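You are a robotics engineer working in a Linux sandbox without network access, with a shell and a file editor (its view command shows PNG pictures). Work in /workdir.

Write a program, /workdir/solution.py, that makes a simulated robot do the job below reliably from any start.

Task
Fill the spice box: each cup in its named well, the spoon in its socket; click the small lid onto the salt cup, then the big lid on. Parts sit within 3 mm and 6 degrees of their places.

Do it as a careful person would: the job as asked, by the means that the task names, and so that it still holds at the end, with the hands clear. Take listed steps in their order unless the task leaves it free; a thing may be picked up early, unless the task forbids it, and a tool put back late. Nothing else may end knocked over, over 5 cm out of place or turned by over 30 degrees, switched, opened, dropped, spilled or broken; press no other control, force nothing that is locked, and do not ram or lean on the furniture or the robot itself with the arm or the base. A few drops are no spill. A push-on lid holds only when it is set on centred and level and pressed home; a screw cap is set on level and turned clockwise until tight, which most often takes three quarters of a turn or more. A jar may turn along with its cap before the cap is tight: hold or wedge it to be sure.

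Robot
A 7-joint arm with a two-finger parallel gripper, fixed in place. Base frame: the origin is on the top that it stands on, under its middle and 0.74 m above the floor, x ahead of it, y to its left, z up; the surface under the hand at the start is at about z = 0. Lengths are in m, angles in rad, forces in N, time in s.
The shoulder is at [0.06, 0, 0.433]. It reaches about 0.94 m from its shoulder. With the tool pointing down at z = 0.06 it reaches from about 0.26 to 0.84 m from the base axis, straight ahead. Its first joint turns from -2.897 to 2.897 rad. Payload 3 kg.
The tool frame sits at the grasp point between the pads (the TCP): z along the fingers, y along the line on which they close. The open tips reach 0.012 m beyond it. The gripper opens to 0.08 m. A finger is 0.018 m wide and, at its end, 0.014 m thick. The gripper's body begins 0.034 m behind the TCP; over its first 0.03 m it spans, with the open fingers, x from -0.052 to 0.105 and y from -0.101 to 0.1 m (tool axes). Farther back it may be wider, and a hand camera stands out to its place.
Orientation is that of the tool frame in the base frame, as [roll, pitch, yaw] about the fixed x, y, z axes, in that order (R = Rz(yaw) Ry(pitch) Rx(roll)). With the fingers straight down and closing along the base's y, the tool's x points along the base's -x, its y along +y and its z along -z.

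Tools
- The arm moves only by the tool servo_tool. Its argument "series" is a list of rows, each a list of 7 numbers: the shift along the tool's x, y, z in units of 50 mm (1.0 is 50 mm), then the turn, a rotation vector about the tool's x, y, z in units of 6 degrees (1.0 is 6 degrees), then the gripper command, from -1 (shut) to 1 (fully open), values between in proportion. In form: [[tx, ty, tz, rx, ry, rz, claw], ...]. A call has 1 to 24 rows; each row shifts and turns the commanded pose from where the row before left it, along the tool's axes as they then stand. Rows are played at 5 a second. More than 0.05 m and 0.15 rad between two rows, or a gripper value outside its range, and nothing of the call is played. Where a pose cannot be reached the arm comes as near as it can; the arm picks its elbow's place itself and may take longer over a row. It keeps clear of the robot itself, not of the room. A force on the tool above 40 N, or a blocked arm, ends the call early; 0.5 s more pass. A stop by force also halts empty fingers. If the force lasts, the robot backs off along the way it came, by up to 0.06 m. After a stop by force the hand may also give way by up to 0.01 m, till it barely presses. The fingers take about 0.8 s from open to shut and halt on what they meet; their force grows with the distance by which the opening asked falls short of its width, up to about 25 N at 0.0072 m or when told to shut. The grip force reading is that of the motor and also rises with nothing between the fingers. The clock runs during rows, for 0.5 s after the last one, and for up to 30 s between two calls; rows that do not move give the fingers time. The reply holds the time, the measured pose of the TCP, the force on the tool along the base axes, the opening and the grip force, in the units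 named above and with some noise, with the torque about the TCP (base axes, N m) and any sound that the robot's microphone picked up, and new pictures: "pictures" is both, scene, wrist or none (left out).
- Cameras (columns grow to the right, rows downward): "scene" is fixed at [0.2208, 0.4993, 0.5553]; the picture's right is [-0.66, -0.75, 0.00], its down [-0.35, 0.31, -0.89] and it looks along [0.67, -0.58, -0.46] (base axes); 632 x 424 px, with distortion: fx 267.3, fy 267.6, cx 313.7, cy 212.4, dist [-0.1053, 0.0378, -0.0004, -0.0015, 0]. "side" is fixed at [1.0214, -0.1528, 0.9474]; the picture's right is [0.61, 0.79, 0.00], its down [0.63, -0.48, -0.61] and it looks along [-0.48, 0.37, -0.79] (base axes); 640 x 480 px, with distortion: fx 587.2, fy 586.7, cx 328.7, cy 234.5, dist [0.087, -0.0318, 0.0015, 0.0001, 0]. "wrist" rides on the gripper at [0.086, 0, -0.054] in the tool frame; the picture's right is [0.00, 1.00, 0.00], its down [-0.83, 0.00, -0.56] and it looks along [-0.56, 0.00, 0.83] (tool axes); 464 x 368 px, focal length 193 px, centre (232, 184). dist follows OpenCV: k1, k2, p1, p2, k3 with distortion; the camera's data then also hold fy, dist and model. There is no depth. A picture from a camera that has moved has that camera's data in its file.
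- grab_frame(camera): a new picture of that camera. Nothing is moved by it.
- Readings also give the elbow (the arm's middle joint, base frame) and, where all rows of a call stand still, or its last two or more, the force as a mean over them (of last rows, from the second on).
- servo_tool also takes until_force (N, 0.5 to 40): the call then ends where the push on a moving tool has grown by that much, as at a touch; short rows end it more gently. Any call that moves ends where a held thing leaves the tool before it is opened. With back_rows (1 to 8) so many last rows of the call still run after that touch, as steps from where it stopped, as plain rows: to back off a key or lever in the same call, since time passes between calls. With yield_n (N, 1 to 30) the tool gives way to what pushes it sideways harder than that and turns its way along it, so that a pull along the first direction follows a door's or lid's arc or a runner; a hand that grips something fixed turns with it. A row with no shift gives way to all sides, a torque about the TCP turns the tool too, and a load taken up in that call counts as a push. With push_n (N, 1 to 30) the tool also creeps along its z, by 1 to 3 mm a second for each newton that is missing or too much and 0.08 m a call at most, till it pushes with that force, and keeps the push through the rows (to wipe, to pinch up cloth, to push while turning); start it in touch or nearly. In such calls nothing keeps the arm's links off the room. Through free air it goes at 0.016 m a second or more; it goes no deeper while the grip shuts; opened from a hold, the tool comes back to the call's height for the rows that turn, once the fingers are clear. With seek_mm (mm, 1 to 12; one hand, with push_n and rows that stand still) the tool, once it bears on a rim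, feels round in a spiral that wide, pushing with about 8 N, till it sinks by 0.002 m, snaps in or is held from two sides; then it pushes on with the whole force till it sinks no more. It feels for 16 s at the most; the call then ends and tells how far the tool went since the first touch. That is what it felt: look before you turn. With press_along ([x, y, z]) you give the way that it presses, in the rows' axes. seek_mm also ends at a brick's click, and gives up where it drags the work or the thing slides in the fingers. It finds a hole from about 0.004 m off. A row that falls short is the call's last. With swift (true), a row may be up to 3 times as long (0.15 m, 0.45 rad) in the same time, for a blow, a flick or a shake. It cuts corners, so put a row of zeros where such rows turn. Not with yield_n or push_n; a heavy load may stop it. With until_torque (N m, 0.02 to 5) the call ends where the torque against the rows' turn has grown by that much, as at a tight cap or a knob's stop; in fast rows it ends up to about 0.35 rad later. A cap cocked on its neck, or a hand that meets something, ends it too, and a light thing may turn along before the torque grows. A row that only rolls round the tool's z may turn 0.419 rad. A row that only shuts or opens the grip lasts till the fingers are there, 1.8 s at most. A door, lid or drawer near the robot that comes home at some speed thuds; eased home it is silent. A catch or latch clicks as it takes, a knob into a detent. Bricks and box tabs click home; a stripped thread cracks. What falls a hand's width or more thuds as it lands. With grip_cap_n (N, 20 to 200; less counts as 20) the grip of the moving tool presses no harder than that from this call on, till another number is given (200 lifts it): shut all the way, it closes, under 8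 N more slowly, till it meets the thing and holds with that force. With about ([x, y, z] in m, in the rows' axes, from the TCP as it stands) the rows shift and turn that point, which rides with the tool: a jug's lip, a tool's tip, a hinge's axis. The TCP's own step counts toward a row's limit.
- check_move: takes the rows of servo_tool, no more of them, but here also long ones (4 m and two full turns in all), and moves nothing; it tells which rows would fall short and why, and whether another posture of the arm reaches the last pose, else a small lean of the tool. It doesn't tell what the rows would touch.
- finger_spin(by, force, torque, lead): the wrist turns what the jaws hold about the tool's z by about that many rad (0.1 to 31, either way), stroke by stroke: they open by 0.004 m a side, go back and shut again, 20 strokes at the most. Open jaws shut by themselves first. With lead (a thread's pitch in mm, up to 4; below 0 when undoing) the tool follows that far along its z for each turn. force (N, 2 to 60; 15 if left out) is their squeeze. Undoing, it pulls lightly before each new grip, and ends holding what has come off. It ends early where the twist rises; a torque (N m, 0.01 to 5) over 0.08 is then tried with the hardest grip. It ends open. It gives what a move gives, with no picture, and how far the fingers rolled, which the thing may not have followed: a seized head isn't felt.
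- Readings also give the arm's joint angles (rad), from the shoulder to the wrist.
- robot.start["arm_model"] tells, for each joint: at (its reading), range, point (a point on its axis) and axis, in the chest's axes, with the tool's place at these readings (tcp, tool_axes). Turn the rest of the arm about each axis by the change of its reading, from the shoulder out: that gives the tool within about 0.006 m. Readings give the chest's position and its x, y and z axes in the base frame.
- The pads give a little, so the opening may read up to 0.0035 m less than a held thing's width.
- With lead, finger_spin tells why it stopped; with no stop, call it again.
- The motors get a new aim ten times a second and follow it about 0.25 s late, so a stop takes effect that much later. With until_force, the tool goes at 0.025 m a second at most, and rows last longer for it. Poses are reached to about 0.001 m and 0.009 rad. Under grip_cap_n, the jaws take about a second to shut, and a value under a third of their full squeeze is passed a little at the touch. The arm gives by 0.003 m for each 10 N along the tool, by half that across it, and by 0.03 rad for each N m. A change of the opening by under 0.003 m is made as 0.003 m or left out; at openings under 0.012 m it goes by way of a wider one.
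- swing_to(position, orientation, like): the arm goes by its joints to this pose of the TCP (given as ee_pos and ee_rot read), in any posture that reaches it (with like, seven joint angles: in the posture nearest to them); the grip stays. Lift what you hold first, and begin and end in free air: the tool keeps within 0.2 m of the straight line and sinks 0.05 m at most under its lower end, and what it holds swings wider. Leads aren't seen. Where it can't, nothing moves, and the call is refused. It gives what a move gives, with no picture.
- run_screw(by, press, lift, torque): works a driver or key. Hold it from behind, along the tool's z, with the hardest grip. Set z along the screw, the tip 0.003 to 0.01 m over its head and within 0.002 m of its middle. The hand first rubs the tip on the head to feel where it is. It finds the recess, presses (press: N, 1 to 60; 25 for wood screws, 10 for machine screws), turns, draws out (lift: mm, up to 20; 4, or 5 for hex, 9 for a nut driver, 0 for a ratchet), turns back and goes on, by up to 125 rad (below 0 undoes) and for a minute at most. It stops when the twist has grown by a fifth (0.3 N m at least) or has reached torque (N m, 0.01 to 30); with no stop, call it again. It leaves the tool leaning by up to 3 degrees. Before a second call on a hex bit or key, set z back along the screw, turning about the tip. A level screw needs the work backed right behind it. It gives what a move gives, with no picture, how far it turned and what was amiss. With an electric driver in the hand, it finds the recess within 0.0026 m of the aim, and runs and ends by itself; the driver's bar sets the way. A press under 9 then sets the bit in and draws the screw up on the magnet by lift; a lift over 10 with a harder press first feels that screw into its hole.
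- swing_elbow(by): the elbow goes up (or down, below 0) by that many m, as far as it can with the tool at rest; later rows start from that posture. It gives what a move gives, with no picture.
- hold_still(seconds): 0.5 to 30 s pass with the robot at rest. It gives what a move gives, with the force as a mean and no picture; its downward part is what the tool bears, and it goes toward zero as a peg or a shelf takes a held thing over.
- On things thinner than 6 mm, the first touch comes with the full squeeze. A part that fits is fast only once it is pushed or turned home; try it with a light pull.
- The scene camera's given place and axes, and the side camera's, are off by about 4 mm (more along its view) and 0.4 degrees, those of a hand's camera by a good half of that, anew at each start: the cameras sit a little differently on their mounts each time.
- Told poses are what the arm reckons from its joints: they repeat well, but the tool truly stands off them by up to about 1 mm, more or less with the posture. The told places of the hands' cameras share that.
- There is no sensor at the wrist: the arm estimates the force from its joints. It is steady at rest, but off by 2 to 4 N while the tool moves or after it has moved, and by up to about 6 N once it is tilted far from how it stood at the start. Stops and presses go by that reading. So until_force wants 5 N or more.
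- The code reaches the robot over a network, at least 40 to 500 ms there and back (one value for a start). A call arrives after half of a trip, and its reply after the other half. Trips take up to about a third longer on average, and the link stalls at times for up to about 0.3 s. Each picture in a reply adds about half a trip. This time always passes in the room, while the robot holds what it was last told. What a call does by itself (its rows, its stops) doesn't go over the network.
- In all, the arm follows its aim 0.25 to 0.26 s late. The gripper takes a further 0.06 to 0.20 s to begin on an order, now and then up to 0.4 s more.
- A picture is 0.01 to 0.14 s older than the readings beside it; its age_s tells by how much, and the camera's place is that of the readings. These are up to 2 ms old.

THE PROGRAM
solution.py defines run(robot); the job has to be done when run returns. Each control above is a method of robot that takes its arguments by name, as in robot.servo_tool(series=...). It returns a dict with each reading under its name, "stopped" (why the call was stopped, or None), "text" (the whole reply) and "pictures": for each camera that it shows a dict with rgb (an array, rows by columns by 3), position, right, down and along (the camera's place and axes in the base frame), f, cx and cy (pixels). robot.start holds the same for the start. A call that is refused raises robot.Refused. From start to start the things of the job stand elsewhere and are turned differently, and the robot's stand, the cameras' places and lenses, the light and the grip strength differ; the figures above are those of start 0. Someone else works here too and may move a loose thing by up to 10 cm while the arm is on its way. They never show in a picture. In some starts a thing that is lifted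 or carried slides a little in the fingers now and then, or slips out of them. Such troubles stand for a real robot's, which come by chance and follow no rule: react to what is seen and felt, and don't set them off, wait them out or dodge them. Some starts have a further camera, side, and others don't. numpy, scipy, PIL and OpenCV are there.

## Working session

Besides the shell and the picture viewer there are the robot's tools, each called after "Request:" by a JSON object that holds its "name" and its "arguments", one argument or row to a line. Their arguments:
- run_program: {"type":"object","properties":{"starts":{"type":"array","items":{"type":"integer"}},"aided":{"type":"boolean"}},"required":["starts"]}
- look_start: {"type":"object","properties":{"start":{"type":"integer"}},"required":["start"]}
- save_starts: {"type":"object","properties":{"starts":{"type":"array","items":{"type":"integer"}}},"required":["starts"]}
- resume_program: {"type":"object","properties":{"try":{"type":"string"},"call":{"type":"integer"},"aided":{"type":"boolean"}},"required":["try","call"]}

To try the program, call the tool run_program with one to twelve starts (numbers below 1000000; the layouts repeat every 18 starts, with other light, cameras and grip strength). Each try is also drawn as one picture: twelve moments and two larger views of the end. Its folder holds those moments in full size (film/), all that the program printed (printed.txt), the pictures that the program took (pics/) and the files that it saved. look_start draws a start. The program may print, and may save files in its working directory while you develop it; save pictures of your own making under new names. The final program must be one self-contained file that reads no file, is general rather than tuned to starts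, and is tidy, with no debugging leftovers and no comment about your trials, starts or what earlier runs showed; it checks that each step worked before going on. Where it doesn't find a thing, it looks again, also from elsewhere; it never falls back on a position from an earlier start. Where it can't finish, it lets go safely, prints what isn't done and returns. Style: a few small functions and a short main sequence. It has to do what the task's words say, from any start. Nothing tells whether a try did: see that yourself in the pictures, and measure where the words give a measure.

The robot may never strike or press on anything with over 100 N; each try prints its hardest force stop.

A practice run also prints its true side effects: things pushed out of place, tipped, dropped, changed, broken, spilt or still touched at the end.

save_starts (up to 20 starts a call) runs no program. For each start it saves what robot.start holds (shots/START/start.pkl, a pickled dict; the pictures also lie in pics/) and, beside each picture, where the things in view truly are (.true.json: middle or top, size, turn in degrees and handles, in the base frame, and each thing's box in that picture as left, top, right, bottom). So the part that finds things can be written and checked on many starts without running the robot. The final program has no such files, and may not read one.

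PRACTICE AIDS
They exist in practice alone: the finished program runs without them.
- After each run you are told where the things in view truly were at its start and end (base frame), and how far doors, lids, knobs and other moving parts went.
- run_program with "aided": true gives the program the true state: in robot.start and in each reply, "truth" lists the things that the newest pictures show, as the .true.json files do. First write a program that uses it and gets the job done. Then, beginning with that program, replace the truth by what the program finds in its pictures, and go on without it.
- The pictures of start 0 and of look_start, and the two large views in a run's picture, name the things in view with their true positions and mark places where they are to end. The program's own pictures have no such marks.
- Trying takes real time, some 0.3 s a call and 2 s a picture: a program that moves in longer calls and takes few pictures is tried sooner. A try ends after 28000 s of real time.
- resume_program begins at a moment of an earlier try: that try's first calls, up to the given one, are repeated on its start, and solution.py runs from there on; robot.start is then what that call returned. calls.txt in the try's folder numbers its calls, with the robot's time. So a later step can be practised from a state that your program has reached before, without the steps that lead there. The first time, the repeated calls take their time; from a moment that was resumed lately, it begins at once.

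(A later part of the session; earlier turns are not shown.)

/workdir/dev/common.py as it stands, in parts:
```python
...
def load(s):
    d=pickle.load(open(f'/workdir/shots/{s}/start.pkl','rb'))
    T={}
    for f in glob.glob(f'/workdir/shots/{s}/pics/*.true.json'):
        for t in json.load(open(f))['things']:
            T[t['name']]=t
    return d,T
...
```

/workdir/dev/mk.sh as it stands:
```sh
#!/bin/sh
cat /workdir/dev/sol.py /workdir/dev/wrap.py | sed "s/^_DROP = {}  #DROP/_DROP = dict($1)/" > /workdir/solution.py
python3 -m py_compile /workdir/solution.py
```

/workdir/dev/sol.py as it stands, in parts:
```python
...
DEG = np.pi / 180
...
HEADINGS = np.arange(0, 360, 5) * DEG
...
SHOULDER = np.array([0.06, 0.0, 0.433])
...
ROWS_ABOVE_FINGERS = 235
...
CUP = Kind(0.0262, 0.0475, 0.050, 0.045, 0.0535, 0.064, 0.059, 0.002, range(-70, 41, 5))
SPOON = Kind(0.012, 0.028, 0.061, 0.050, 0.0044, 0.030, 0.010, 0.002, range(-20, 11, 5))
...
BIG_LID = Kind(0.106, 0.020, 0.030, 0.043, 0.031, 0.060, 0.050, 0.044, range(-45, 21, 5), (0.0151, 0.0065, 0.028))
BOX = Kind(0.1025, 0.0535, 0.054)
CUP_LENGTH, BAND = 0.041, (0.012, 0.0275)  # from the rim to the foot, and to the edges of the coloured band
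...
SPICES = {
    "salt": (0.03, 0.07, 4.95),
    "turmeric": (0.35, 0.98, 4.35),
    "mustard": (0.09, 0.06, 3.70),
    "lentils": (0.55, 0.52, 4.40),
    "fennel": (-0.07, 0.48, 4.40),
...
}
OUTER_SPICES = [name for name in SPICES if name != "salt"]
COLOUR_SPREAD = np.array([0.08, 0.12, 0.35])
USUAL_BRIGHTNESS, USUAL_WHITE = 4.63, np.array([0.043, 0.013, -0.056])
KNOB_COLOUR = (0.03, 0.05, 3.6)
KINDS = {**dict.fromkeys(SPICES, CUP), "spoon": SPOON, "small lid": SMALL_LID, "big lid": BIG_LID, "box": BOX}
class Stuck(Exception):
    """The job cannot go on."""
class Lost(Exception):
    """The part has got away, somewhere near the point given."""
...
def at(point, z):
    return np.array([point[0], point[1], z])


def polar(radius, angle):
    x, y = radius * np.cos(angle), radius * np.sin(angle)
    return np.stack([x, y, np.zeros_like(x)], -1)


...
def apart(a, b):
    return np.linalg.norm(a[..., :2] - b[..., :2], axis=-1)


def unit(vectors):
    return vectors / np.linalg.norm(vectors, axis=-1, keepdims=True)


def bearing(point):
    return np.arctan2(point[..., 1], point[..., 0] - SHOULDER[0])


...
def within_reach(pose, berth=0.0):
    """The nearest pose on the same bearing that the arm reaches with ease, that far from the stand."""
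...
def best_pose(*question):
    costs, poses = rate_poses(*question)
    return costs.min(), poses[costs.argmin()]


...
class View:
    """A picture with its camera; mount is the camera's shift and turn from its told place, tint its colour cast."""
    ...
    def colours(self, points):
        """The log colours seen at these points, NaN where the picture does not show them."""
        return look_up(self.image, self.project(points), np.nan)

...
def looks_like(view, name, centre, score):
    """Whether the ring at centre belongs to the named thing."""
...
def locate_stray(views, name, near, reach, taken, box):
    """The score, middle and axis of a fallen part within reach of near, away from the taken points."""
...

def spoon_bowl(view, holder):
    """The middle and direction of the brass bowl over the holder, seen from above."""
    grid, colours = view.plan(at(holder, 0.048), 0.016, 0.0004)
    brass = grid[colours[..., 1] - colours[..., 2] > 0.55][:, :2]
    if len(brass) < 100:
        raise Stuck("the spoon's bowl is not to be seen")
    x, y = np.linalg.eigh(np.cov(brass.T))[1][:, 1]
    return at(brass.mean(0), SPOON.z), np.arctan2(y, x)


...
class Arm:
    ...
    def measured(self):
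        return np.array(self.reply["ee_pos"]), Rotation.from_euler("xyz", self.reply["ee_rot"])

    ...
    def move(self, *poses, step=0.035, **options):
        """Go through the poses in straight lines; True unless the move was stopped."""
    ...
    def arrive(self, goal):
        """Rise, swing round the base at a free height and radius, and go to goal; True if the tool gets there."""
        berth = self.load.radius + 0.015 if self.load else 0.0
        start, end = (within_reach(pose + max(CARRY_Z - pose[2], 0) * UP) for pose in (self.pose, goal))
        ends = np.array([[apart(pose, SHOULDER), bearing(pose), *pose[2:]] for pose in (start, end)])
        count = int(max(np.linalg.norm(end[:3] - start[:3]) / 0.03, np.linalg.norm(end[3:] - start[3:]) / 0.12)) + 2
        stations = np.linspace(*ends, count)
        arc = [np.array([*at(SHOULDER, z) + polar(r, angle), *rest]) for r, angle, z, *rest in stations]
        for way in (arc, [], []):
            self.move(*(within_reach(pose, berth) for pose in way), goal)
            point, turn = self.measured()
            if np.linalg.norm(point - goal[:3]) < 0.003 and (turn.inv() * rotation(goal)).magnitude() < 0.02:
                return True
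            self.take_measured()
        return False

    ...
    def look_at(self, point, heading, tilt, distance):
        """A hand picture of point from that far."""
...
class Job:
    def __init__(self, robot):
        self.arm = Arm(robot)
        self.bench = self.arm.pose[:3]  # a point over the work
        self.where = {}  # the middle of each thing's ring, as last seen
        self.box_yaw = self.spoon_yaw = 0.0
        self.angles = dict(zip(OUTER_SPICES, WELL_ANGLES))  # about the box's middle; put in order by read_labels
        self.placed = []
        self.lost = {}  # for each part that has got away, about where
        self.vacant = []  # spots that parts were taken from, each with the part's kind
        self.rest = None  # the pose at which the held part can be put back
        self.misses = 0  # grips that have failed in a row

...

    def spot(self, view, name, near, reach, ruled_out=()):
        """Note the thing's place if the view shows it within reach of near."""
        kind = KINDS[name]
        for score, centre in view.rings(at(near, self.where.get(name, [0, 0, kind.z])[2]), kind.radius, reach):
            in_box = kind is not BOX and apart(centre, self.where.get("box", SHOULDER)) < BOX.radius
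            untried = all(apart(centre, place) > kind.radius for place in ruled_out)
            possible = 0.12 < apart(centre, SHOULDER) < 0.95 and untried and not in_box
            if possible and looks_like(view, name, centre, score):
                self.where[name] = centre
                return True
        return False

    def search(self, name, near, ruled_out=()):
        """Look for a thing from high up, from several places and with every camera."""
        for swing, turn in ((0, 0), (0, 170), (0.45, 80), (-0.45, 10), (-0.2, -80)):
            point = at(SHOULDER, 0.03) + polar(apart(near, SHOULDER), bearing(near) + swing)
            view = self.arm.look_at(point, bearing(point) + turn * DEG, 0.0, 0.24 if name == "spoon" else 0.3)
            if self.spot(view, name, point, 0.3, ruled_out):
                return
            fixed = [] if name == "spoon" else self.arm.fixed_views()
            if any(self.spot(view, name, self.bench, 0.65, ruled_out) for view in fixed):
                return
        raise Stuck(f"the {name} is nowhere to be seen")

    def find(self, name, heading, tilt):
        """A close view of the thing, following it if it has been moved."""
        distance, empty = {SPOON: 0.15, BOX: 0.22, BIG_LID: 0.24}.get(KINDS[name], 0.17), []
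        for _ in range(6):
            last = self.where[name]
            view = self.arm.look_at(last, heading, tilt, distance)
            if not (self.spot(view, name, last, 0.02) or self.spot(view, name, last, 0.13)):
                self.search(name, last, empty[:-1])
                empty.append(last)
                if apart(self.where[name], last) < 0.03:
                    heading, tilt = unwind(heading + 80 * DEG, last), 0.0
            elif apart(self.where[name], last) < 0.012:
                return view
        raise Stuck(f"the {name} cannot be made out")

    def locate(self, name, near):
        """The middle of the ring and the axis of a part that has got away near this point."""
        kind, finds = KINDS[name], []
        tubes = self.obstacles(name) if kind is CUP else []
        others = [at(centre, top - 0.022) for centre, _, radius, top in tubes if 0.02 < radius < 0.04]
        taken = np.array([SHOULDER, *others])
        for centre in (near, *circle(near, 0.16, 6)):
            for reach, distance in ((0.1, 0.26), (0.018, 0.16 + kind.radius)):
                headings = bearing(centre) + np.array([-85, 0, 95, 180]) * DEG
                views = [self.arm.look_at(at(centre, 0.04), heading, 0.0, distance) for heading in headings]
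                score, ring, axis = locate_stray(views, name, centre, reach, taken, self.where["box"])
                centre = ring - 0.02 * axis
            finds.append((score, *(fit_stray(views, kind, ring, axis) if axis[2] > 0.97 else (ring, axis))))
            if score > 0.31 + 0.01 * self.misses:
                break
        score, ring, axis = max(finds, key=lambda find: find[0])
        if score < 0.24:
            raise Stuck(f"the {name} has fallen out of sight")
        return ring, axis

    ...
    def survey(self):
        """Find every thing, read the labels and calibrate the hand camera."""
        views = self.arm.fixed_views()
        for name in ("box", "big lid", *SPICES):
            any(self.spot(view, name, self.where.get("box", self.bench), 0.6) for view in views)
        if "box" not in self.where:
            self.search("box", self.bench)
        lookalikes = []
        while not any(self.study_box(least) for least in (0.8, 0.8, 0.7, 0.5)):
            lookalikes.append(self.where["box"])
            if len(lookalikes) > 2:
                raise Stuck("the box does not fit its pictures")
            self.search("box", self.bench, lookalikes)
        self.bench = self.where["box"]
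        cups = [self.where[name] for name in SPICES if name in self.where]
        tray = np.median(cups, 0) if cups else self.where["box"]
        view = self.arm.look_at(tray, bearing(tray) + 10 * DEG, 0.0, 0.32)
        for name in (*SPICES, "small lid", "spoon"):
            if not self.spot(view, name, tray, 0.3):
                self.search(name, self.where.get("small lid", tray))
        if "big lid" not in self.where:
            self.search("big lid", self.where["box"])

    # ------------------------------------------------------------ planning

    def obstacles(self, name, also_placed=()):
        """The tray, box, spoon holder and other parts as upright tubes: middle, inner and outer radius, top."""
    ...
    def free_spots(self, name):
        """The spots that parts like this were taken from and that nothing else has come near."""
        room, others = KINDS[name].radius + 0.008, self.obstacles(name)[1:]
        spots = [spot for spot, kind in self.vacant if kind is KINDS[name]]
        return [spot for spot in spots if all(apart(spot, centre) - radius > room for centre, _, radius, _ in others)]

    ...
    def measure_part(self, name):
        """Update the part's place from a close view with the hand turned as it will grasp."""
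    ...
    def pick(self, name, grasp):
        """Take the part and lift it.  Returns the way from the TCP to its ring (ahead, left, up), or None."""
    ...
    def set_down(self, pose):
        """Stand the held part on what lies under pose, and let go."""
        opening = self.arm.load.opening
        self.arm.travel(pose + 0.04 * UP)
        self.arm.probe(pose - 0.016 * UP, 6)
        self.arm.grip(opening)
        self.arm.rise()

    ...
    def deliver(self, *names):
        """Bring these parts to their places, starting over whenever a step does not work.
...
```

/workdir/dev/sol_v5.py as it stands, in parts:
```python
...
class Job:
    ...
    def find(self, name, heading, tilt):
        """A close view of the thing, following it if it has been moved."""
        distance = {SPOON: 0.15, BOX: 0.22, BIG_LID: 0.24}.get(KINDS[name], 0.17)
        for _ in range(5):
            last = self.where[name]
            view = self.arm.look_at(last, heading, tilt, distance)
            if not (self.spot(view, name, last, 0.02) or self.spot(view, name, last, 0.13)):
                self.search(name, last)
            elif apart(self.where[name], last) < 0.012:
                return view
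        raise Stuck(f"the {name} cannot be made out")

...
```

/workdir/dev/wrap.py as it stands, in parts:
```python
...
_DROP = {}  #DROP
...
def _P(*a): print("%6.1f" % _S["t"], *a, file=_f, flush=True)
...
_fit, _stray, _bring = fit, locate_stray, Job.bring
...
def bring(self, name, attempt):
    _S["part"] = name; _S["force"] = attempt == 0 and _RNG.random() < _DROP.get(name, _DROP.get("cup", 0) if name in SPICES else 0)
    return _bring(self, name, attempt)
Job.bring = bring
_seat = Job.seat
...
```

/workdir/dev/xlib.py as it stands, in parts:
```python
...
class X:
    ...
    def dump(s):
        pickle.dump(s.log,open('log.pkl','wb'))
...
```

View /workdir/viz/a.png

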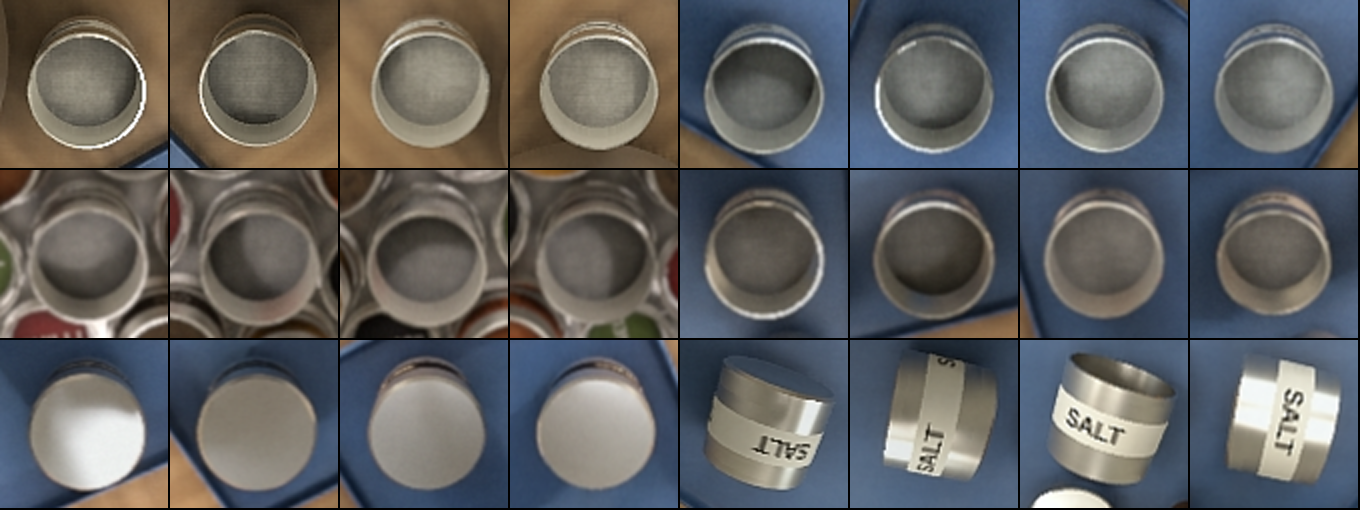

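```bash
cd /workdir/dev; nproc; cat > t53.py <<'E'
from common import *
import sol as S
from multiprocessing import Pool
sets=pickle.load(open('ends.pkl','rb'))
def f(s):
    views=[S.View(p,s['mount'],S.ROWS_ABOVE_FINGERS) for p in s['pics'][4:]]
    c=np.array(s['truth']['centre'])
    sc,ring,axis=S.locate_stray(views,s['name'],c,0.018,np.array([S.SHOULDER]),s['where']['box'])
    return sc,ring,axis
if __name__=='__main__':
    with Pool(4) as p: R=p.map(f,sets)
    pickle.dump(R,open('ends_R.pkl','wb'))
E
OMP_NUM_THREADS=1 timeout 570 python3 t53.py; ls -la ends_R.pkl
```

```text
2ls: cannot access 'ends_R.pkl': No such file or directory
```

```bash
cd /workdir/dev; sed -i 's/with Pool(4) as p: R=p.map(f,sets)/idx=[i for i,s in enumerate(sets) if s["truth"].get("tilt",0)>12 or s["name"] in ("salt","mustard") or i%6==0]; print(len(idx),flush=True)\n    with Pool(2) as p: R=dict(zip(idx,p.map(f,[sets[i] for i in idx])))/' t53.py; OMP_NUM_THREADS=1 OPENBLAS_NUM_THREADS=1 python3 t53.py; ls -la ends_R.pkl
```

```text
101
-rw-r--r-- 1 agent agent 14068 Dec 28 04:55 ends_R.pkl
```

```bash
cd /workdir/dev; cat > t54.py <<'E'
from common import *
import sol as S
from sol import *
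sets=pickle.load(open('ends.pkl','rb')); R=pickle.load(open('ends_R.pkl','rb'))
def rough(view,centre,axis):
    sight=unit(view.place-centre); side=unit(np.cross(axis,sight)); up_=np.cross(side,axis)
    out=[]
    # chords along the slant (towards the camera)
    pts=centre+CUP.radius*(np.linspace(-0.75,0.75,13)[None,:,None]*up_+np.linspace(-0.35,0.35,5)[:,None,None]*side)
    c=view.colours(pts)
    tv=abs(np.diff(c,axis=1)).mean(-1).sum(1)
    # chords across
    pts=centre+CUP.radius*(np.linspace(-0.8,0.8,15)[None,:,None]*side+np.linspace(-0.2,0.2,3)[:,None,None]*up_)
    c2=view.colours(pts); tv2=abs(np.diff(c2,axis=1)).mean(-1).sum(1)
    return float(sight@axis),np.median(tv),np.median(tv2),np.median(c[...,:].mean(-1))
for i,(sc,ring,axis) in R.items():
    s=sets[i]; t=s['truth']
    views=[View(p,s['mount'],ROWS_ABOVE_FINGERS) for p in s['pics'][4:]]
    err=np.linalg.norm(ring-0.0215*axis-t['centre'])*1000
    a=[rough(v,ring,axis) for v in views]; b=[rough(v,ring-CUP_LENGTH*axis,-axis) for v in views]
    fmt=lambda L:' '.join('%.2f:%.2f/%.2f'%x[:3] for x in L if x[0]>0.12)
    if t.get('tilt',0)>12 or s['name']=='salt' or i%5==0: print(i,s['name'][:4],'t%3d'%t.get('tilt',0),'l%3d'%np.degrees(np.arccos(axis[2])),'e%2.0f'%err,'RIM',fmt(a),'| FOOT',fmt(b))
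E
python3 t54.py
```

```text
0 cumi t  0 l  1 e 4 RIM 0.95:1.38/1.31 0.94:0.82/1.37 0.93:1.02/1.17 0.95:1.59/1.35 | FOOT 
6 chil t 92 l 91 e 2 RIM 0.15:0.46/1.93 | FOOT 0.16:1.14/1.65
8 salt t 90 l 88 e 1 RIM 0.24:1.02/1.85 | FOOT 0.16:0.60/0.26
9 salt t  0 l  1 e 2 RIM 0.94:1.20/1.37 0.95:1.58/1.19 0.95:0.75/1.06 0.94:0.69/1.14 | FOOT 
10 must t  0 l  1 e 2 RIM 0.94:1.04/1.27 0.93:1.56/1.11 0.94:0.63/1.05 0.95:0.88/0.92 | FOOT 
11 lent t 73 l 73 e 1 RIM 0.26:0.25/0.56 0.50:0.67/0.39 | FOOT 
13 fenn t 61 l 61 e 1 RIM 0.21:0.25/1.15 0.63:0.77/1.00 0.52:0.67/0.42 | FOOT 
16 chil t 90 l 89 e 3 RIM 0.15:0.82/1.84 0.44:1.17/nan 0.48:1.47/0.86 0.14:nan/nan | FOOT 
17 chil t 90 l 90 e 3 RIM 0.14:0.81/2.17 0.43:1.58/nan 0.47:1.45/1.11 0.12:nan/nan | FOOT 
18 chil t 90 l 90 e 3 RIM 0.13:0.72/2.13 0.42:1.10/nan 0.46:1.68/1.08 | FOOT 
19 chil t 90 l 89 e 3 RIM 0.15:0.96/2.09 0.44:1.12/nan 0.48:1.41/0.90 0.13:nan/nan | FOOT 
20 salt t 25 l 26 e 2 RIM 0.69:0.50/0.77 0.71:0.51/0.66 0.96:0.70/0.61 0.93:0.56/0.72 | FOOT 
21 salt t  0 l  4 e 1 RIM 0.92:0.96/1.24 0.95:1.30/1.48 0.96:0.81/1.21 0.92:0.65/0.87 | FOOT 
22 must t 23 l 25 e 2 RIM 0.74:1.16/2.06 0.95:1.83/1.63 0.94:1.25/1.01 0.73:0.92/1.19 | FOOT 
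24 chil t 90 l 90 e 3 RIM 0.15:1.00/2.52 0.44:1.47/nan 0.48:1.42/1.06 0.13:nan/nan | FOOT 
25 chil t 90 l 91 e 3 RIM 0.13:0.56/2.23 0.41:0.99/nan 0.45:1.08/0.93 | FOOT 
26 chil t 90 l 89 e 2 RIM 0.15:0.43/2.08 0.44:1.32/nan 0.47:1.43/0.93 0.12:nan/nan | FOOT 
27 chil t 90 l 90 e 2 RIM 0.15:0.60/2.19 0.44:nan/nan 0.47:1.47/1.03 0.12:nan/nan | FOOT 
28 chil t 90 l 90 e 3 RIM 0.13:0.51/2.09 0.42:1.25/nan 0.45:1.34/0.99 | FOOT 
29 chil t 90 l 91 e 3 RIM 0.40:nan/nan 0.43:1.64/1.16 | FOOT 
30 chil t 90 l 89 e 2 RIM 0.15:0.25/2.39 0.44:nan/nan 0.48:1.50/1.05 0.13:nan/nan | FOOT 
31 chil t 90 l 90 e 2 RIM 0.15:0.57/2.31 0.43:nan/nan 0.46:1.37/0.89 | FOOT 
32 chil t 90 l 89 e 3 RIM 0.15:0.49/2.13 0.44:nan/nan 0.47:1.44/1.01 0.12:nan/nan | FOOT 
33 chil t 90 l 89 e 3 RIM 0.15:0.92/2.07 0.43:1.07/nan 0.47:1.62/0.86 0.13:nan/nan | FOOT 
34 salt t  0 l  1 e 3 RIM 0.94:1.53/1.77 0.94:1.69/1.64 0.94:1.22/1.24 0.93:0.92/1.49 | FOOT 
50 must t  0 l  0 e 2 RIM 0.64:nan/nan 0.84:1.15/2.62 0.93:nan/nan 0.69:1.55/1.71 | FOOT 
60 turm t  0 l  2 e 2 RIM 0.96:1.82/3.99 0.93:1.64/0.83 0.92:0.75/1.43 0.95:4.10/4.00 | FOOT 
65 must t  0 l  3 e 2 RIM 0.63:nan/nan 0.84:0.93/3.08 0.92:1.49/nan 0.67:1.51/1.83 | FOOT 
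73 fenn t 92 l 90 e 2 RIM  | FOOT 0.49:0.29/0.31 0.44:0.30/0.46 0.15:0.65/0.76
74 fenn t 92 l 89 e 2 RIM  | FOOT 0.47:0.26/0.24 0.42:0.31/0.40 0.13:0.61/0.71
75 fenn t 92 l 88 e 3 RIM  | FOOT 0.45:0.30/0.32 0.40:0.22/0.38
76 fenn t 92 l 89 e 2 RIM  | FOOT 0.47:0.31/0.33 0.42:0.27/0.44 0.13:0.58/0.68
82 salt t  0 l  3 e 2 RIM 0.94:0.90/1.18 0.92:1.72/1.55 0.94:0.71/0.60 0.93:0.94/1.08 | FOOT 
84 salt t  0 l  2 e 1 RIM 0.94:1.24/1.71 0.95:1.88/1.11 0.93:0.75/1.27 0.92:0.71/1.12 | FOOT 
90 fenn t  0 l  1 e 3 RIM 0.93:1.03/1.62 0.95:1.47/1.42 0.95:0.90/1.49 0.93:1.03/1.33 | FOOT 
93 lent t 70 l 69 e 2 RIM 0.52:0.56/0.37 0.35:0.29/0.54 | FOOT 
94 lent t 70 l 70 e 2 RIM 0.52:0.65/0.37 0.33:0.27/0.45 | FOOT 
106 salt t 25 l 26 e 1 RIM 0.97:0.93/1.44 0.91:1.07/2.14 0.66:0.68/0.56 0.72:0.55/0.82 | FOOT 
107 salt t  0 l  1 e 1 RIM 0.94:1.18/1.16 0.95:1.95/1.20 0.94:0.86/1.21 0.93:0.56/0.78 | FOOT 
110 fenn t 19 l 18 e 2 RIM 1.00:1.55/1.63 0.91:1.21/1.32 0.76:1.07/1.13 0.84:1.10/1.92 | FOOT 
111 fenn t 19 l  4 e 7 RIM 0.94:1.54/1.65 0.91:0.96/1.82 0.92:2.03/1.03 0.96:1.62/1.79 | FOOT 
113 salt t  0 l  2 e 1 RIM 0.95:1.19/1.39 0.93:0.80/1.19 0.93:0.66/0.96 0.93:0.81/1.36 | FOOT 
115 must t  0 l  0 e 3 RIM 0.94:1.34/1.11 0.94:0.71/0.93 0.94:0.69/0.94 0.94:1.27/1.41 | FOOT 
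120 must t  0 l  3 e 3 RIM 0.92:1.18/0.96 0.99:0.81/1.34 0.88:0.72/1.07 0.76:0.83/0.75 | FOOT 
135 fenn t 81 l 81 e 1 RIM 0.17:0.78/2.36 0.33:0.74/1.06 | FOOT 
136 fenn t 81 l 81 e 1 RIM 0.16:0.42/2.20 0.33:0.77/1.02 | FOOT 
137 fenn t 81 l 82 e 1 RIM 0.15:0.41/2.18 0.32:0.54/1.18 | FOOT 
138 fenn t 81 l 81 e 1 RIM 0.17:0.65/2.37 0.33:0.64/1.17 | FOOT 
139 fenn t 81 l 81 e 1 RIM 0.16:0.59/2.73 0.34:0.68/1.23 | FOOT 
140 fenn t 81 l 80 e 1 RIM 0.17:0.65/2.74 0.34:0.74/1.12 | FOOT 
141 fenn t 81 l 81 e 1 RIM 0.16:0.47/2.39 0.33:0.66/0.99 | FOOT 
142 fenn t 90 l 86 e 1 RIM 0.26:1.10/2.32 | FOOT 0.15:0.79/0.83
144 fenn t 90 l 87 e 1 RIM 0.24:1.05/2.07 | FOOT 0.16:0.61/0.47
150 must t 90 l 93 e 2 RIM  | FOOT 0.38:0.56/0.14
151 must t180 l  2 e 1 RIM 0.95:0.72/0.61 0.95:0.22/0.13 0.92:0.23/0.21 0.93:0.30/0.21 | FOOT 
152 salt t 16 l 18 e 1 RIM 0.77:0.59/0.92 0.93:0.85/1.06 0.98:0.95/1.12 0.82:0.83/1.69 | FOOT 
153 salt t  0 l  0 e 0 RIM 0.95:1.11/1.33 0.94:0.87/1.03 0.93:0.78/1.27 0.94:1.07/1.86 | FOOT 
154 chil t 90 l 88 e 3 RIM 0.15:0.62/2.37 0.18:0.64/2.06 | FOOT 0.13:0.61/0.53
157 turm t 21 l 17 e 4 RIM 0.95:0.90/1.94 0.81:0.79/1.30 0.85:1.05/0.96 0.98:1.67/1.62 | FOOT 
161 fenn t 90 l 88 e 1 RIM 0.22:1.14/2.44 | FOOT 0.19:0.63/0.28
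163 must t 15 l  6 e 4 RIM 0.96:1.36/1.53 0.97:0.79/1.26 0.90:0.79/0.78 0.89:1.44/1.76 | FOOT 
170 must t  0 l  1 e 3 RIM 0.95:0.79/0.88 0.94:0.81/0.88 0.93:0.74/1.19 0.95:1.04/1.40 | FOOT 
180 cumi t  0 l  2 e 4 RIM 0.95:1.23/1.52 0.94:0.99/1.49 0.93:1.20/1.12 0.95:1.57/1.40 | FOOT 
182 lent t 77 l 79 e 1 RIM 0.40:0.62/0.32 | FOOT 
184 salt t  0 l  1 e 1 RIM 0.94:1.60/1.18 0.95:0.82/1.01 0.91:0.64/1.11 0.82:0.71/0.96 | FOOT 
189 chil t 90 l 87 e 2 RIM 0.17:0.95/2.86 0.18:1.21/2.35 | FOOT 
```

```bash
cd /workdir/dev; python3 - <<'E'
s=open('sol.py').read()
def rep(a,b):
    global s
    assert s.count(a)==1,(s.count(a),a)
    s=s.replace(a,b)
rep('''def spoon_bowl(view, holder):''','''def mistaken_ends(views, ring, axis):
    """Whether a cup's foot has been taken for its rim: a foot is smooth, an open end shows wall and spice."""
    votes = 0.0
    for view, (end, sign) in product(views, ((ring, 1), (ring - CUP_LENGTH * axis, -1))):
        sight = unit(view.place - end)
        facing = sign * sight @ axis
        if facing > 0.12:
            chord = end + np.outer(np.linspace(-0.8, 0.8, 15) * CUP.radius, unit(np.cross(axis, sight)))
            roughness = abs(np.diff(view.colours(chord), axis=0)).sum() * np.sqrt(facing)
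            votes += sign * np.nan_to_num(np.log((roughness + 0.01) / 1.35))
    return votes < 0


def spoon_bowl(view, holder):''')
rep('''OUTER_SPICES = [name for name in SPICES if name != "salt"]
''','''OUTER_SPICES = [name for name in SPICES if name != "salt"]
GREY_SPICES = ("salt", "mustard")
''')
rep('''            self.move(*(within_reach(pose, berth) for pose in way), goal)
            point, turn = self.measured()
''','''            self.move(*(within_reach(pose, berth) for pose in way), goal)
            if "force" in str(self.reply["stopped"]):
                raise Stuck("something is in the arm's way")
            point, turn = self.measured()
''')
rep('''        self.where = {}  # the middle of each thing's ring, as last seen
''','''        self.where = {}  # the middle of each thing's ring, as last seen
        self.site = []  # where the things stood at first; farther out the room is not known to be free
''')
rep('''    def spot(self, view, name, near, reach, ruled_out=()):''','''    def off_site(self, point):
        return min((apart(point, place) for place in self.site), default=0.0)

    def spot(self, view, name, near, reach, ruled_out=()):''')
rep('''            possible = 0.12 < apart(centre, SHOULDER) < 0.95 and untried and not in_box
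            if possible and looks_like(view, name, centre, score):''','''            possible = 0.12 < apart(centre, SHOULDER) < 0.95 and self.off_site(centre) < 0.25 and not in_box
            if possible and untried and looks_like(view, name, centre, score):''')
rep('''            point = at(SHOULDER, 0.03) + polar(apart(near, SHOULDER), bearing(near) + swing)
''','''            point = at(SHOULDER, 0.03) + polar(apart(near, SHOULDER), bearing(near) + swing)
            if self.off_site(point) > 0.1:
                point = at(near, 0.03)
''')
rep('''        distance, empty = {SPOON: 0.15, BOX: 0.22, BIG_LID: 0.24}.get(KINDS[name], 0.17), []
        for _ in range(6):
            last = self.where[name]
            view = self.arm.look_at(last, heading, tilt, distance)
            if not (self.spot(view, name, last, 0.02) or self.spot(view, name, last, 0.13)):
                self.search(name, last, empty[:-1])
''','''        distance = {SPOON: 0.15, BOX: 0.22, BIG_LID: 0.24}.get(KINDS[name], 0.17)
        first, empty = self.where[name], []
        for _ in range(6):
            last = self.where[name]
            view = self.arm.look_at(last, heading, tilt, distance)
            if not (self.spot(view, name, last, 0.02) or self.spot(view, name, last, 0.13)):
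                self.where[name] = first
                self.search(name, first, empty[:-1])
''')
rep('''            for reach, distance in ((0.1, 0.26), (0.018, 0.16 + kind.radius)):
''','''            for reach, distance in ((0.1, 0.26), (0.018, 0.16 + kind.radius), (0.018, 0.16 + kind.radius)):
''')
rep('''                centre = ring - 0.02 * axis
            finds.append''','''                aim, centre = centre, ring - 0.02 * axis
                if apart(aim, centre) < reach < 0.1:
                    break
            if name in GREY_SPICES and mistaken_ends(views, ring, axis):
                ring, axis = ring - CUP_LENGTH * axis, -axis
            finds.append''')
rep('''            self.search("big lid", self.where["box"])
''','''            self.search("big lid", self.where["box"])
        self.site = list(self.where.values())
''')
open('sol.py','w').write(s)
E
cat > t55.py <<'E'
from common import *
from sol import *
import sol, inspect
src=inspect.getsource(mistaken_ends).replace('return votes < 0','return votes'); exec(src)
sets=pickle.load(open('ends.pkl','rb')); R=pickle.load(open('ends_R.pkl','rb'))
out=[]
for i,(sc,ring,axis) in R.items():
    s=sets[i]; views=[View(p,s['mount'],ROWS_ABOVE_FINGERS) for p in s['pics'][4:]]
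    out.append((round(float(mistaken_ends(views,ring,axis)),2),i,s['name'],s['truth'].get('tilt')))
print(sorted(out)[:16]); print([o for o in sorted(out) if o[2] in GREY_SPICES][:10])
E
python3 t55.py; grep -h "STOP" ../runs/0[2-4]*/dbg.txt | sed 's/^ *[0-9.]* *//; s/row [0-9]*/row N/; s/at [0-9]* N.*//; s/\[.*//' | sort | uniq -c | sort -rn | head
```

```text
[(-2.57, 151, 'mustard', 180), (-1.26, 93, 'lentils', 70), (-1.05, 94, 'lentils', 70), (-1.02, 11, 'lentils', 73), (-0.98, 182, 'lentils', 77), (0.11, 6, 'chilli', 92), (0.34, 13, 'fennel', 61), (0.51, 26, 'chilli', 90), (0.53, 28, 'chilli', 90), (0.53, 29, 'chilli', 90), (0.65, 16, 'chilli', 90), (0.75, 25, 'chilli', 90), (0.82, 33, 'chilli', 90), (0.92, 18, 'chilli', 90), (0.94, 19, 'chilli', 90), (0.99, 141, 'fennel', 81)]
[(-2.57, 151, 'mustard', 180), (1.27, 20, 'salt', 25), (1.64, 150, 'mustard', 90), (2.14, 8, 'salt', 90), (2.39, 44, 'mustard', 0), (2.49, 41, 'mustard', 0), (2.54, 43, 'mustard', 0), (2.69, 118, 'mustard', 0), (2.69, 164, 'mustard', 0), (2.75, 42, 'mustard', 0)]
     54 STOP stopped in row N: the held thing left the tool; the commanded pose is now the measured one 
     26 STOP stopped in row N: the force on the tool passed its limit 
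      5 STOP stopped in row N: the held thing left the tool; the commanded pose is now the measured on 
```

```bash
cd /workdir/dev; python3 - <<'E'
import pickle,glob,re,collections
C=collections.Counter()
for f in glob.glob('/workdir/runs/04[05]_*/log.pkl'):
    for e in pickle.load(open(f,'rb')):
        if e.get('stopped'): C[re.sub(r'[0-9.]+','N',e['stopped'])[:260]]+=1
for k,v in C.most_common(): print(v,k)
E
sed -n '268,272p;296,300p' ../runs/045_start400/calls.txt | cut -c1-140
cat > body400.txt <<'E'
job.bench = job.where["box"]; job.site = list(job.where.values())
job.vacant = [(np.array([*p, CUP.z]), CUP) for p in ((0.2578,-0.1853),(0.2732,0.0699),(0.3636,-0.0208),(0.3588,-0.1059),(0.2677,-0.0154),(0.2632,-0.1004),(0.3539,-0.1905))]
arm.claw = 0.5
job.lost["mustard"] = arm.pose[:3]
job.deliver("mustard")
E
python3 res.py 45 400 269 body400.txt "tmax=3500"
```

```text
340 stopped in row N: the force on the tool changed by as much as was asked; the commanded pose now lies on the row's line, as far along as the tool got
25 stopped in row N: the force on the tool passed its limit at N N (the readings are from after the stop); the commanded pose is now the measured one
7 stopped in row N: the held thing left the tool; the commanded pose is now the measured one
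268 673.0 s servo_tool
269 678.4 s servo_tool
270 679.4 s servo_tool
271 680.2 s servo_tool
272 683.8 s servo_tool
296 780.1 s servo_tool
297 783.8 s swing_to
298 787.4 s servo_tool
299 788.2 s servo_tool
300 791.8 s servo_tool
```

Request:
{"name": "resume_program", "arguments": {
  "try": "045_start400",
  "call": 268,
  "aided": true
}}

```text
start 400: the program ran to its end; ended at 907 s after 70 calls; force stops 0; side effects: none; picture: runs/046_start400/film.png
truly, at the start (base frame, m): spice box middle [0.244, 0.29, 0.027], turned 87.0 degrees; salt cup middle [0.359, -0.106, 0.026], turned 87.0 degrees; turmeric cup middle [0.273, 0.069, 0.026], turned 87.0 degrees; mustard cup middle [0.354, -0.191, 0.026], turned 87.0 degrees; lentils cup middle [0.268, -0.015, 0.026], turned 87.0 degrees; fennel cup middle [0.258, -0.185, 0.026], turned 87.0 degrees; chilli cup middle [0.263, -0.1, 0.026], turned 87.0 degrees; cumin cup middle [0.364, -0.021, 0.026], turned 87.0 degrees; spice spoon middle [0.324, 0.117, 0.032], turned 87.0 degrees; small lid middle [0.371, 0.064, 0.015], turned 87.0 degrees; big lid middle [0.301, 0.581, 0.024], turned 64.0 degrees; blue tray middle [0.314, -0.048, 0.014], turned 87.0 degrees
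truly, at the end (base frame, m): spice box middle [0.244, 0.29, 0.027], turned 87.0 degrees; salt cup middle [0.245, 0.29, 0.028], turned 162.0 degrees; turmeric cup middle [0.247, 0.356, 0.028], turned 142.0 degrees; mustard cup middle [0.188, 0.325, 0.028], turned -71.0 degrees; lentils cup middle [0.184, 0.259, 0.028], turned 148.0 degrees; fennel cup middle [0.24, 0.222, 0.028], turned -176.0 degrees; chilli cup middle [0.301, 0.253, 0.028], turned -106.0 degrees; cumin cup middle [0.303, 0.321, 0.028], turned 144.0 degrees; spice spoon middle [0.324, 0.117, 0.032], turned 87.0 degrees; small lid middle [0.371, 0.064, 0.015], turned 87.0 degrees; big lid middle [0.301, 0.581, 0.024], turned 64.0 degrees; blue tray middle [0.314, -0.048, 0.014], turned 87.0 degrees
```

```bash
cd /workdir/dev; cut -c1-150 ../runs/046_start400/dbg.txt | head -12; sed -i 's/job.lost\["mustard"\] = arm.pose\[:3\]/job.lost["mustard"] = np.array([0.3539,-0.1905,0.0475])/' body400.txt; python3 res.py 45 400 297 body400.txt "tmax=3500"
```

```text
 693.8   stray 0.17 mustard [ 0.4017 -0.0794  0.0837] err [21. 35. 49.] lean 79 true 90
 728.5   stray 0.33 mustard [ 0.3499 -0.1143  0.0344] err [11.  0. -1.] lean 78 true 90
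 763.3   stray 0.47 mustard [ 0.3393 -0.114   0.0311] err [1. 0. 0.] lean 91 true 90
 763.3   STRAY mustard [ 0.3393 -0.114   0.0311] err [1. 0. 0.] lean 91 true 90
 763.3   ASIDE [ 0.3443 -0.1141  0.0361] h+22 t+15 r0.306 -> [ 0.3539 -0.1905  0.0475] h+18 t-55 r0.350
 796.6   pick ok [ 0.3443 -0.1141  0.0361] h+22 t+15 r0.306 off [-4.   0.  -3.3] gap 0.0533
 804.1   MOVED mustard cup [0.355, -0.191, 0.033] [0.363, -0.193, 0.026]
 805.2   SETDOWN [ 0.3539 -0.1905  0.0475] h+18 t-55 r0.350
 805.2   RESCUED mustard False
 824.0   stray 0.45 mustard [ 0.3633 -0.1921  0.0438] err [-0. -1. -4.] lean 5 true 0
 857.8   stray 0.45 mustard [ 0.3623 -0.192   0.0453] err [-1. -1. -2.] lean 4 true 0
 857.8   STRAY mustard [ 0.3626 -0.1934  0.0469] err [-0. -0. -1.] lean 0 true 0
```

Request:
{"name": "resume_program", "arguments": {
  "try": "045_start400",
  "call": 297,
  "aided": true
}}

```text
start 400: the program ran to its end; ended at 1068 s after 87 calls; force stops 0; side effects: none; picture: runs/047_start400/film.png
truly, at the start (base frame, m): spice box middle [0.244, 0.29, 0.027], turned 87.0 degrees; salt cup middle [0.359, -0.106, 0.026], turned 87.0 degrees; turmeric cup middle [0.273, 0.069, 0.026], turned 87.0 degrees; mustard cup middle [0.354, -0.191, 0.026], turned 87.0 degrees; lentils cup middle [0.268, -0.015, 0.026], turned 87.0 degrees; fennel cup middle [0.258, -0.185, 0.026], turned 87.0 degrees; chilli cup middle [0.263, -0.1, 0.026], turned 87.0 degrees; cumin cup middle [0.364, -0.021, 0.026], turned 87.0 degrees; spice spoon middle [0.324, 0.117, 0.032], turned 87.0 degrees; small lid middle [0.371, 0.064, 0.015], turned 87.0 degrees; big lid middle [0.301, 0.581, 0.024], turned 64.0 degrees; blue tray middle [0.314, -0.048, 0.014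], turned 87.0 degrees
truly, at the end (base frame, m): spice box middle [0.244, 0.29, 0.027], turned 87.0 degrees; salt cup middle [0.245, 0.29, 0.028], turned 162.0 degrees; turmeric cup middle [0.247, 0.356, 0.028], turned 142.0 degrees; mustard cup middle [0.187, 0.326, 0.028], turned -111.0 degrees; lentils cup middle [0.184, 0.259, 0.028], turned 148.0 degrees; fennel cup middle [0.24, 0.222, 0.028], turned -176.0 degrees; chilli cup middle [0.301, 0.253, 0.028], turned -106.0 degrees; cumin cup middle [0.303, 0.321, 0.028], turned 144.0 degrees; spice spoon middle [0.324, 0.117, 0.032], turned 87.0 degrees; small lid middle [0.371, 0.064, 0.015], turned 87.0 degrees; big lid middle [0.301, 0.581, 0.024], turned 64.0 degrees; blue tray middle [0.314, -0.048, 0.014], turned 87.0 degrees
```

```bash
cut -c1-150 /workdir/runs/047_start400/dbg.txt | head -60
```

```text
 801.6   stray 0.39 mustard [ 0.3443 -0.1895  0.0471] err [ 1. -1. -0.] lean 1 true 180
 835.0   stray 0.38 mustard [ 0.3436 -0.1885  0.0472] err [ 0. -1. -0.] lean 4 true 180
 835.0   STRAY mustard [ 0.3449 -0.191   0.0063] err [ 0. -1.  2.] lean 176 true 180
 835.0   ASIDE [ 0.3438 -0.1888  0.0462] h-26 t-50 r0.341 -> [ 0.3539 -0.1905  0.033 ] h+18 t+15 r0.350
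 866.6   pick ok [ 0.3438 -0.1888  0.0462] h-26 t-50 r0.341 off [  2.6   0.  -40.1] gap 0.0530
 873.9   MOVED mustard cup [0.372, -0.196, 0.038] [0.359, -0.195, 0.031]
 875.0   SETDOWN [ 0.3539 -0.1905  0.033 ] h+18 t+15 r0.350
 875.0   RESCUED mustard False
 879.7   resync [ 0.4374 -0.2451  0.25  ] h+0 t-0 r0.450 [-0.5  0.  -0.1  2.6  0.   0.5  0. ]
 879.7   STRAIGHT [-0.5  0.  -0.1  2.6  0.   0.5  0. ]
 897.5   stray 0.47 mustard [ 0.3808 -0.2007  0.0329] err [ 1. -0.  1.] lean 88 true 90
 930.8   stray 0.47 mustard [ 0.3809 -0.2007  0.0323] err [ 1. -0.  1.] lean 88 true 90
 930.8   STRAY mustard [ 0.3809 -0.2007  0.0323] err [ 1. -0.  1.] lean 88 true 90
 930.8   ASIDE [ 0.376  -0.1995  0.0371] h+17 t-45 r0.374 -> [ 0.3539 -0.1905  0.0475] h+18 t+30 r0.350
 962.6   pick ok [ 0.376  -0.1995  0.0371] h+17 t-45 r0.374 off [ 4.7  0.  -4.3] gap 0.0521
 969.8   MOVED mustard cup [0.356, -0.19, 0.032] [0.35, -0.189, 0.026]
 971.0   SETDOWN [ 0.3539 -0.1905  0.0475] h+18 t+30 r0.350
 971.0   RESCUED mustard False
 976.5   resync [ 0.4377 -0.2451  0.2502] h-0 t-0 r0.450 [-0.4  0.  -0.1  2.6  0.   0.5 -0. ]
 976.5   STRAIGHT [-0.4  0.  -0.1  2.6  0.   0.5 -0. ]
 994.3   stray 0.44 mustard [ 0.3508 -0.187   0.0462] err [-0.  0. -1.] lean 6 true 0
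1028.8   stray 0.45 mustard [ 0.3496 -0.187   0.0444] err [-0.  1. -3.] lean 4 true 0
1028.8   STRAY mustard [ 0.3497 -0.1885  0.0472] err [-1.  1. -0.] lean 1 true 0
1028.8   RESCUED mustard False
1044.8 PART mustard [ 0.3498 -0.1882  0.0471] err [-0.2  0.8] sup 1.00
1052.8   pick ok [ 0.3498 -0.1882  0.0446] h+80 t+0 r0.346 off [-0.7  0.   3. ] gap 0.0524
1058.4   box ok [0.2441 0.29  ] 87.29 err [0.1 0. ] sup 0.72
1062.7     poke ok [-0.7  0.  -0.4]
1065.3   seat ok [0.1884 0.3261 0.047 ] h+79 t+0 r0.350
1068.0   box ok [0.2439 0.2904] 87.47 err [-0.1  0.4] sup 0.81
1068.0   in_place ok sup 0.99 [0.187, 0.326, 0.028] 0
```

```bash
cd /workdir/dev; python3 - <<'E'
w=open('wrap.py').read()
old='''    return _bring(self, name, attempt)
'''
new='''    if attempt == 0 and name in GREY_SPICES and _DROP.get("tip"):
        self.measure_part(name); p = self.where[name]; obs = self.obstacles(name); best = None
        for t0, t1 in ((30, -55), (-45, 40), (15, -70), (0, -70)):
            c, g = best_pose(at(p, 0.042), HEADINGS, [t0 * DEG], CUP.opening, obs, 0.012, _RNG.uniform(-1.5, 2.5))
            for spot in self.free_spots(name) + [p]:
                c2, r = best_pose(at(spot, 0.04), HEADINGS, [t1 * DEG], CUP.opening, obs, 0.04, _RNG.uniform(-1.5, 2.5))
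                c2 += 3 * _RNG.random()
                if c + c2 < np.inf and (best is None or c + c2 < best[0]): best = (c + c2, g, r)
        if best and self.pick(name, best[1]) is not None:
            self.vacant.append((p, CUP)); self.set_down(best[2]); _P("  FORCED tip", name); raise Lost(best[2][:3])
    return _bring(self, name, attempt)
'''
assert w.count(old)==1
open('wrap.py','w').write(w.replace(old,new))
E
./mk.sh "tip=1, tmax=3000"
```

```text
(no output)
```

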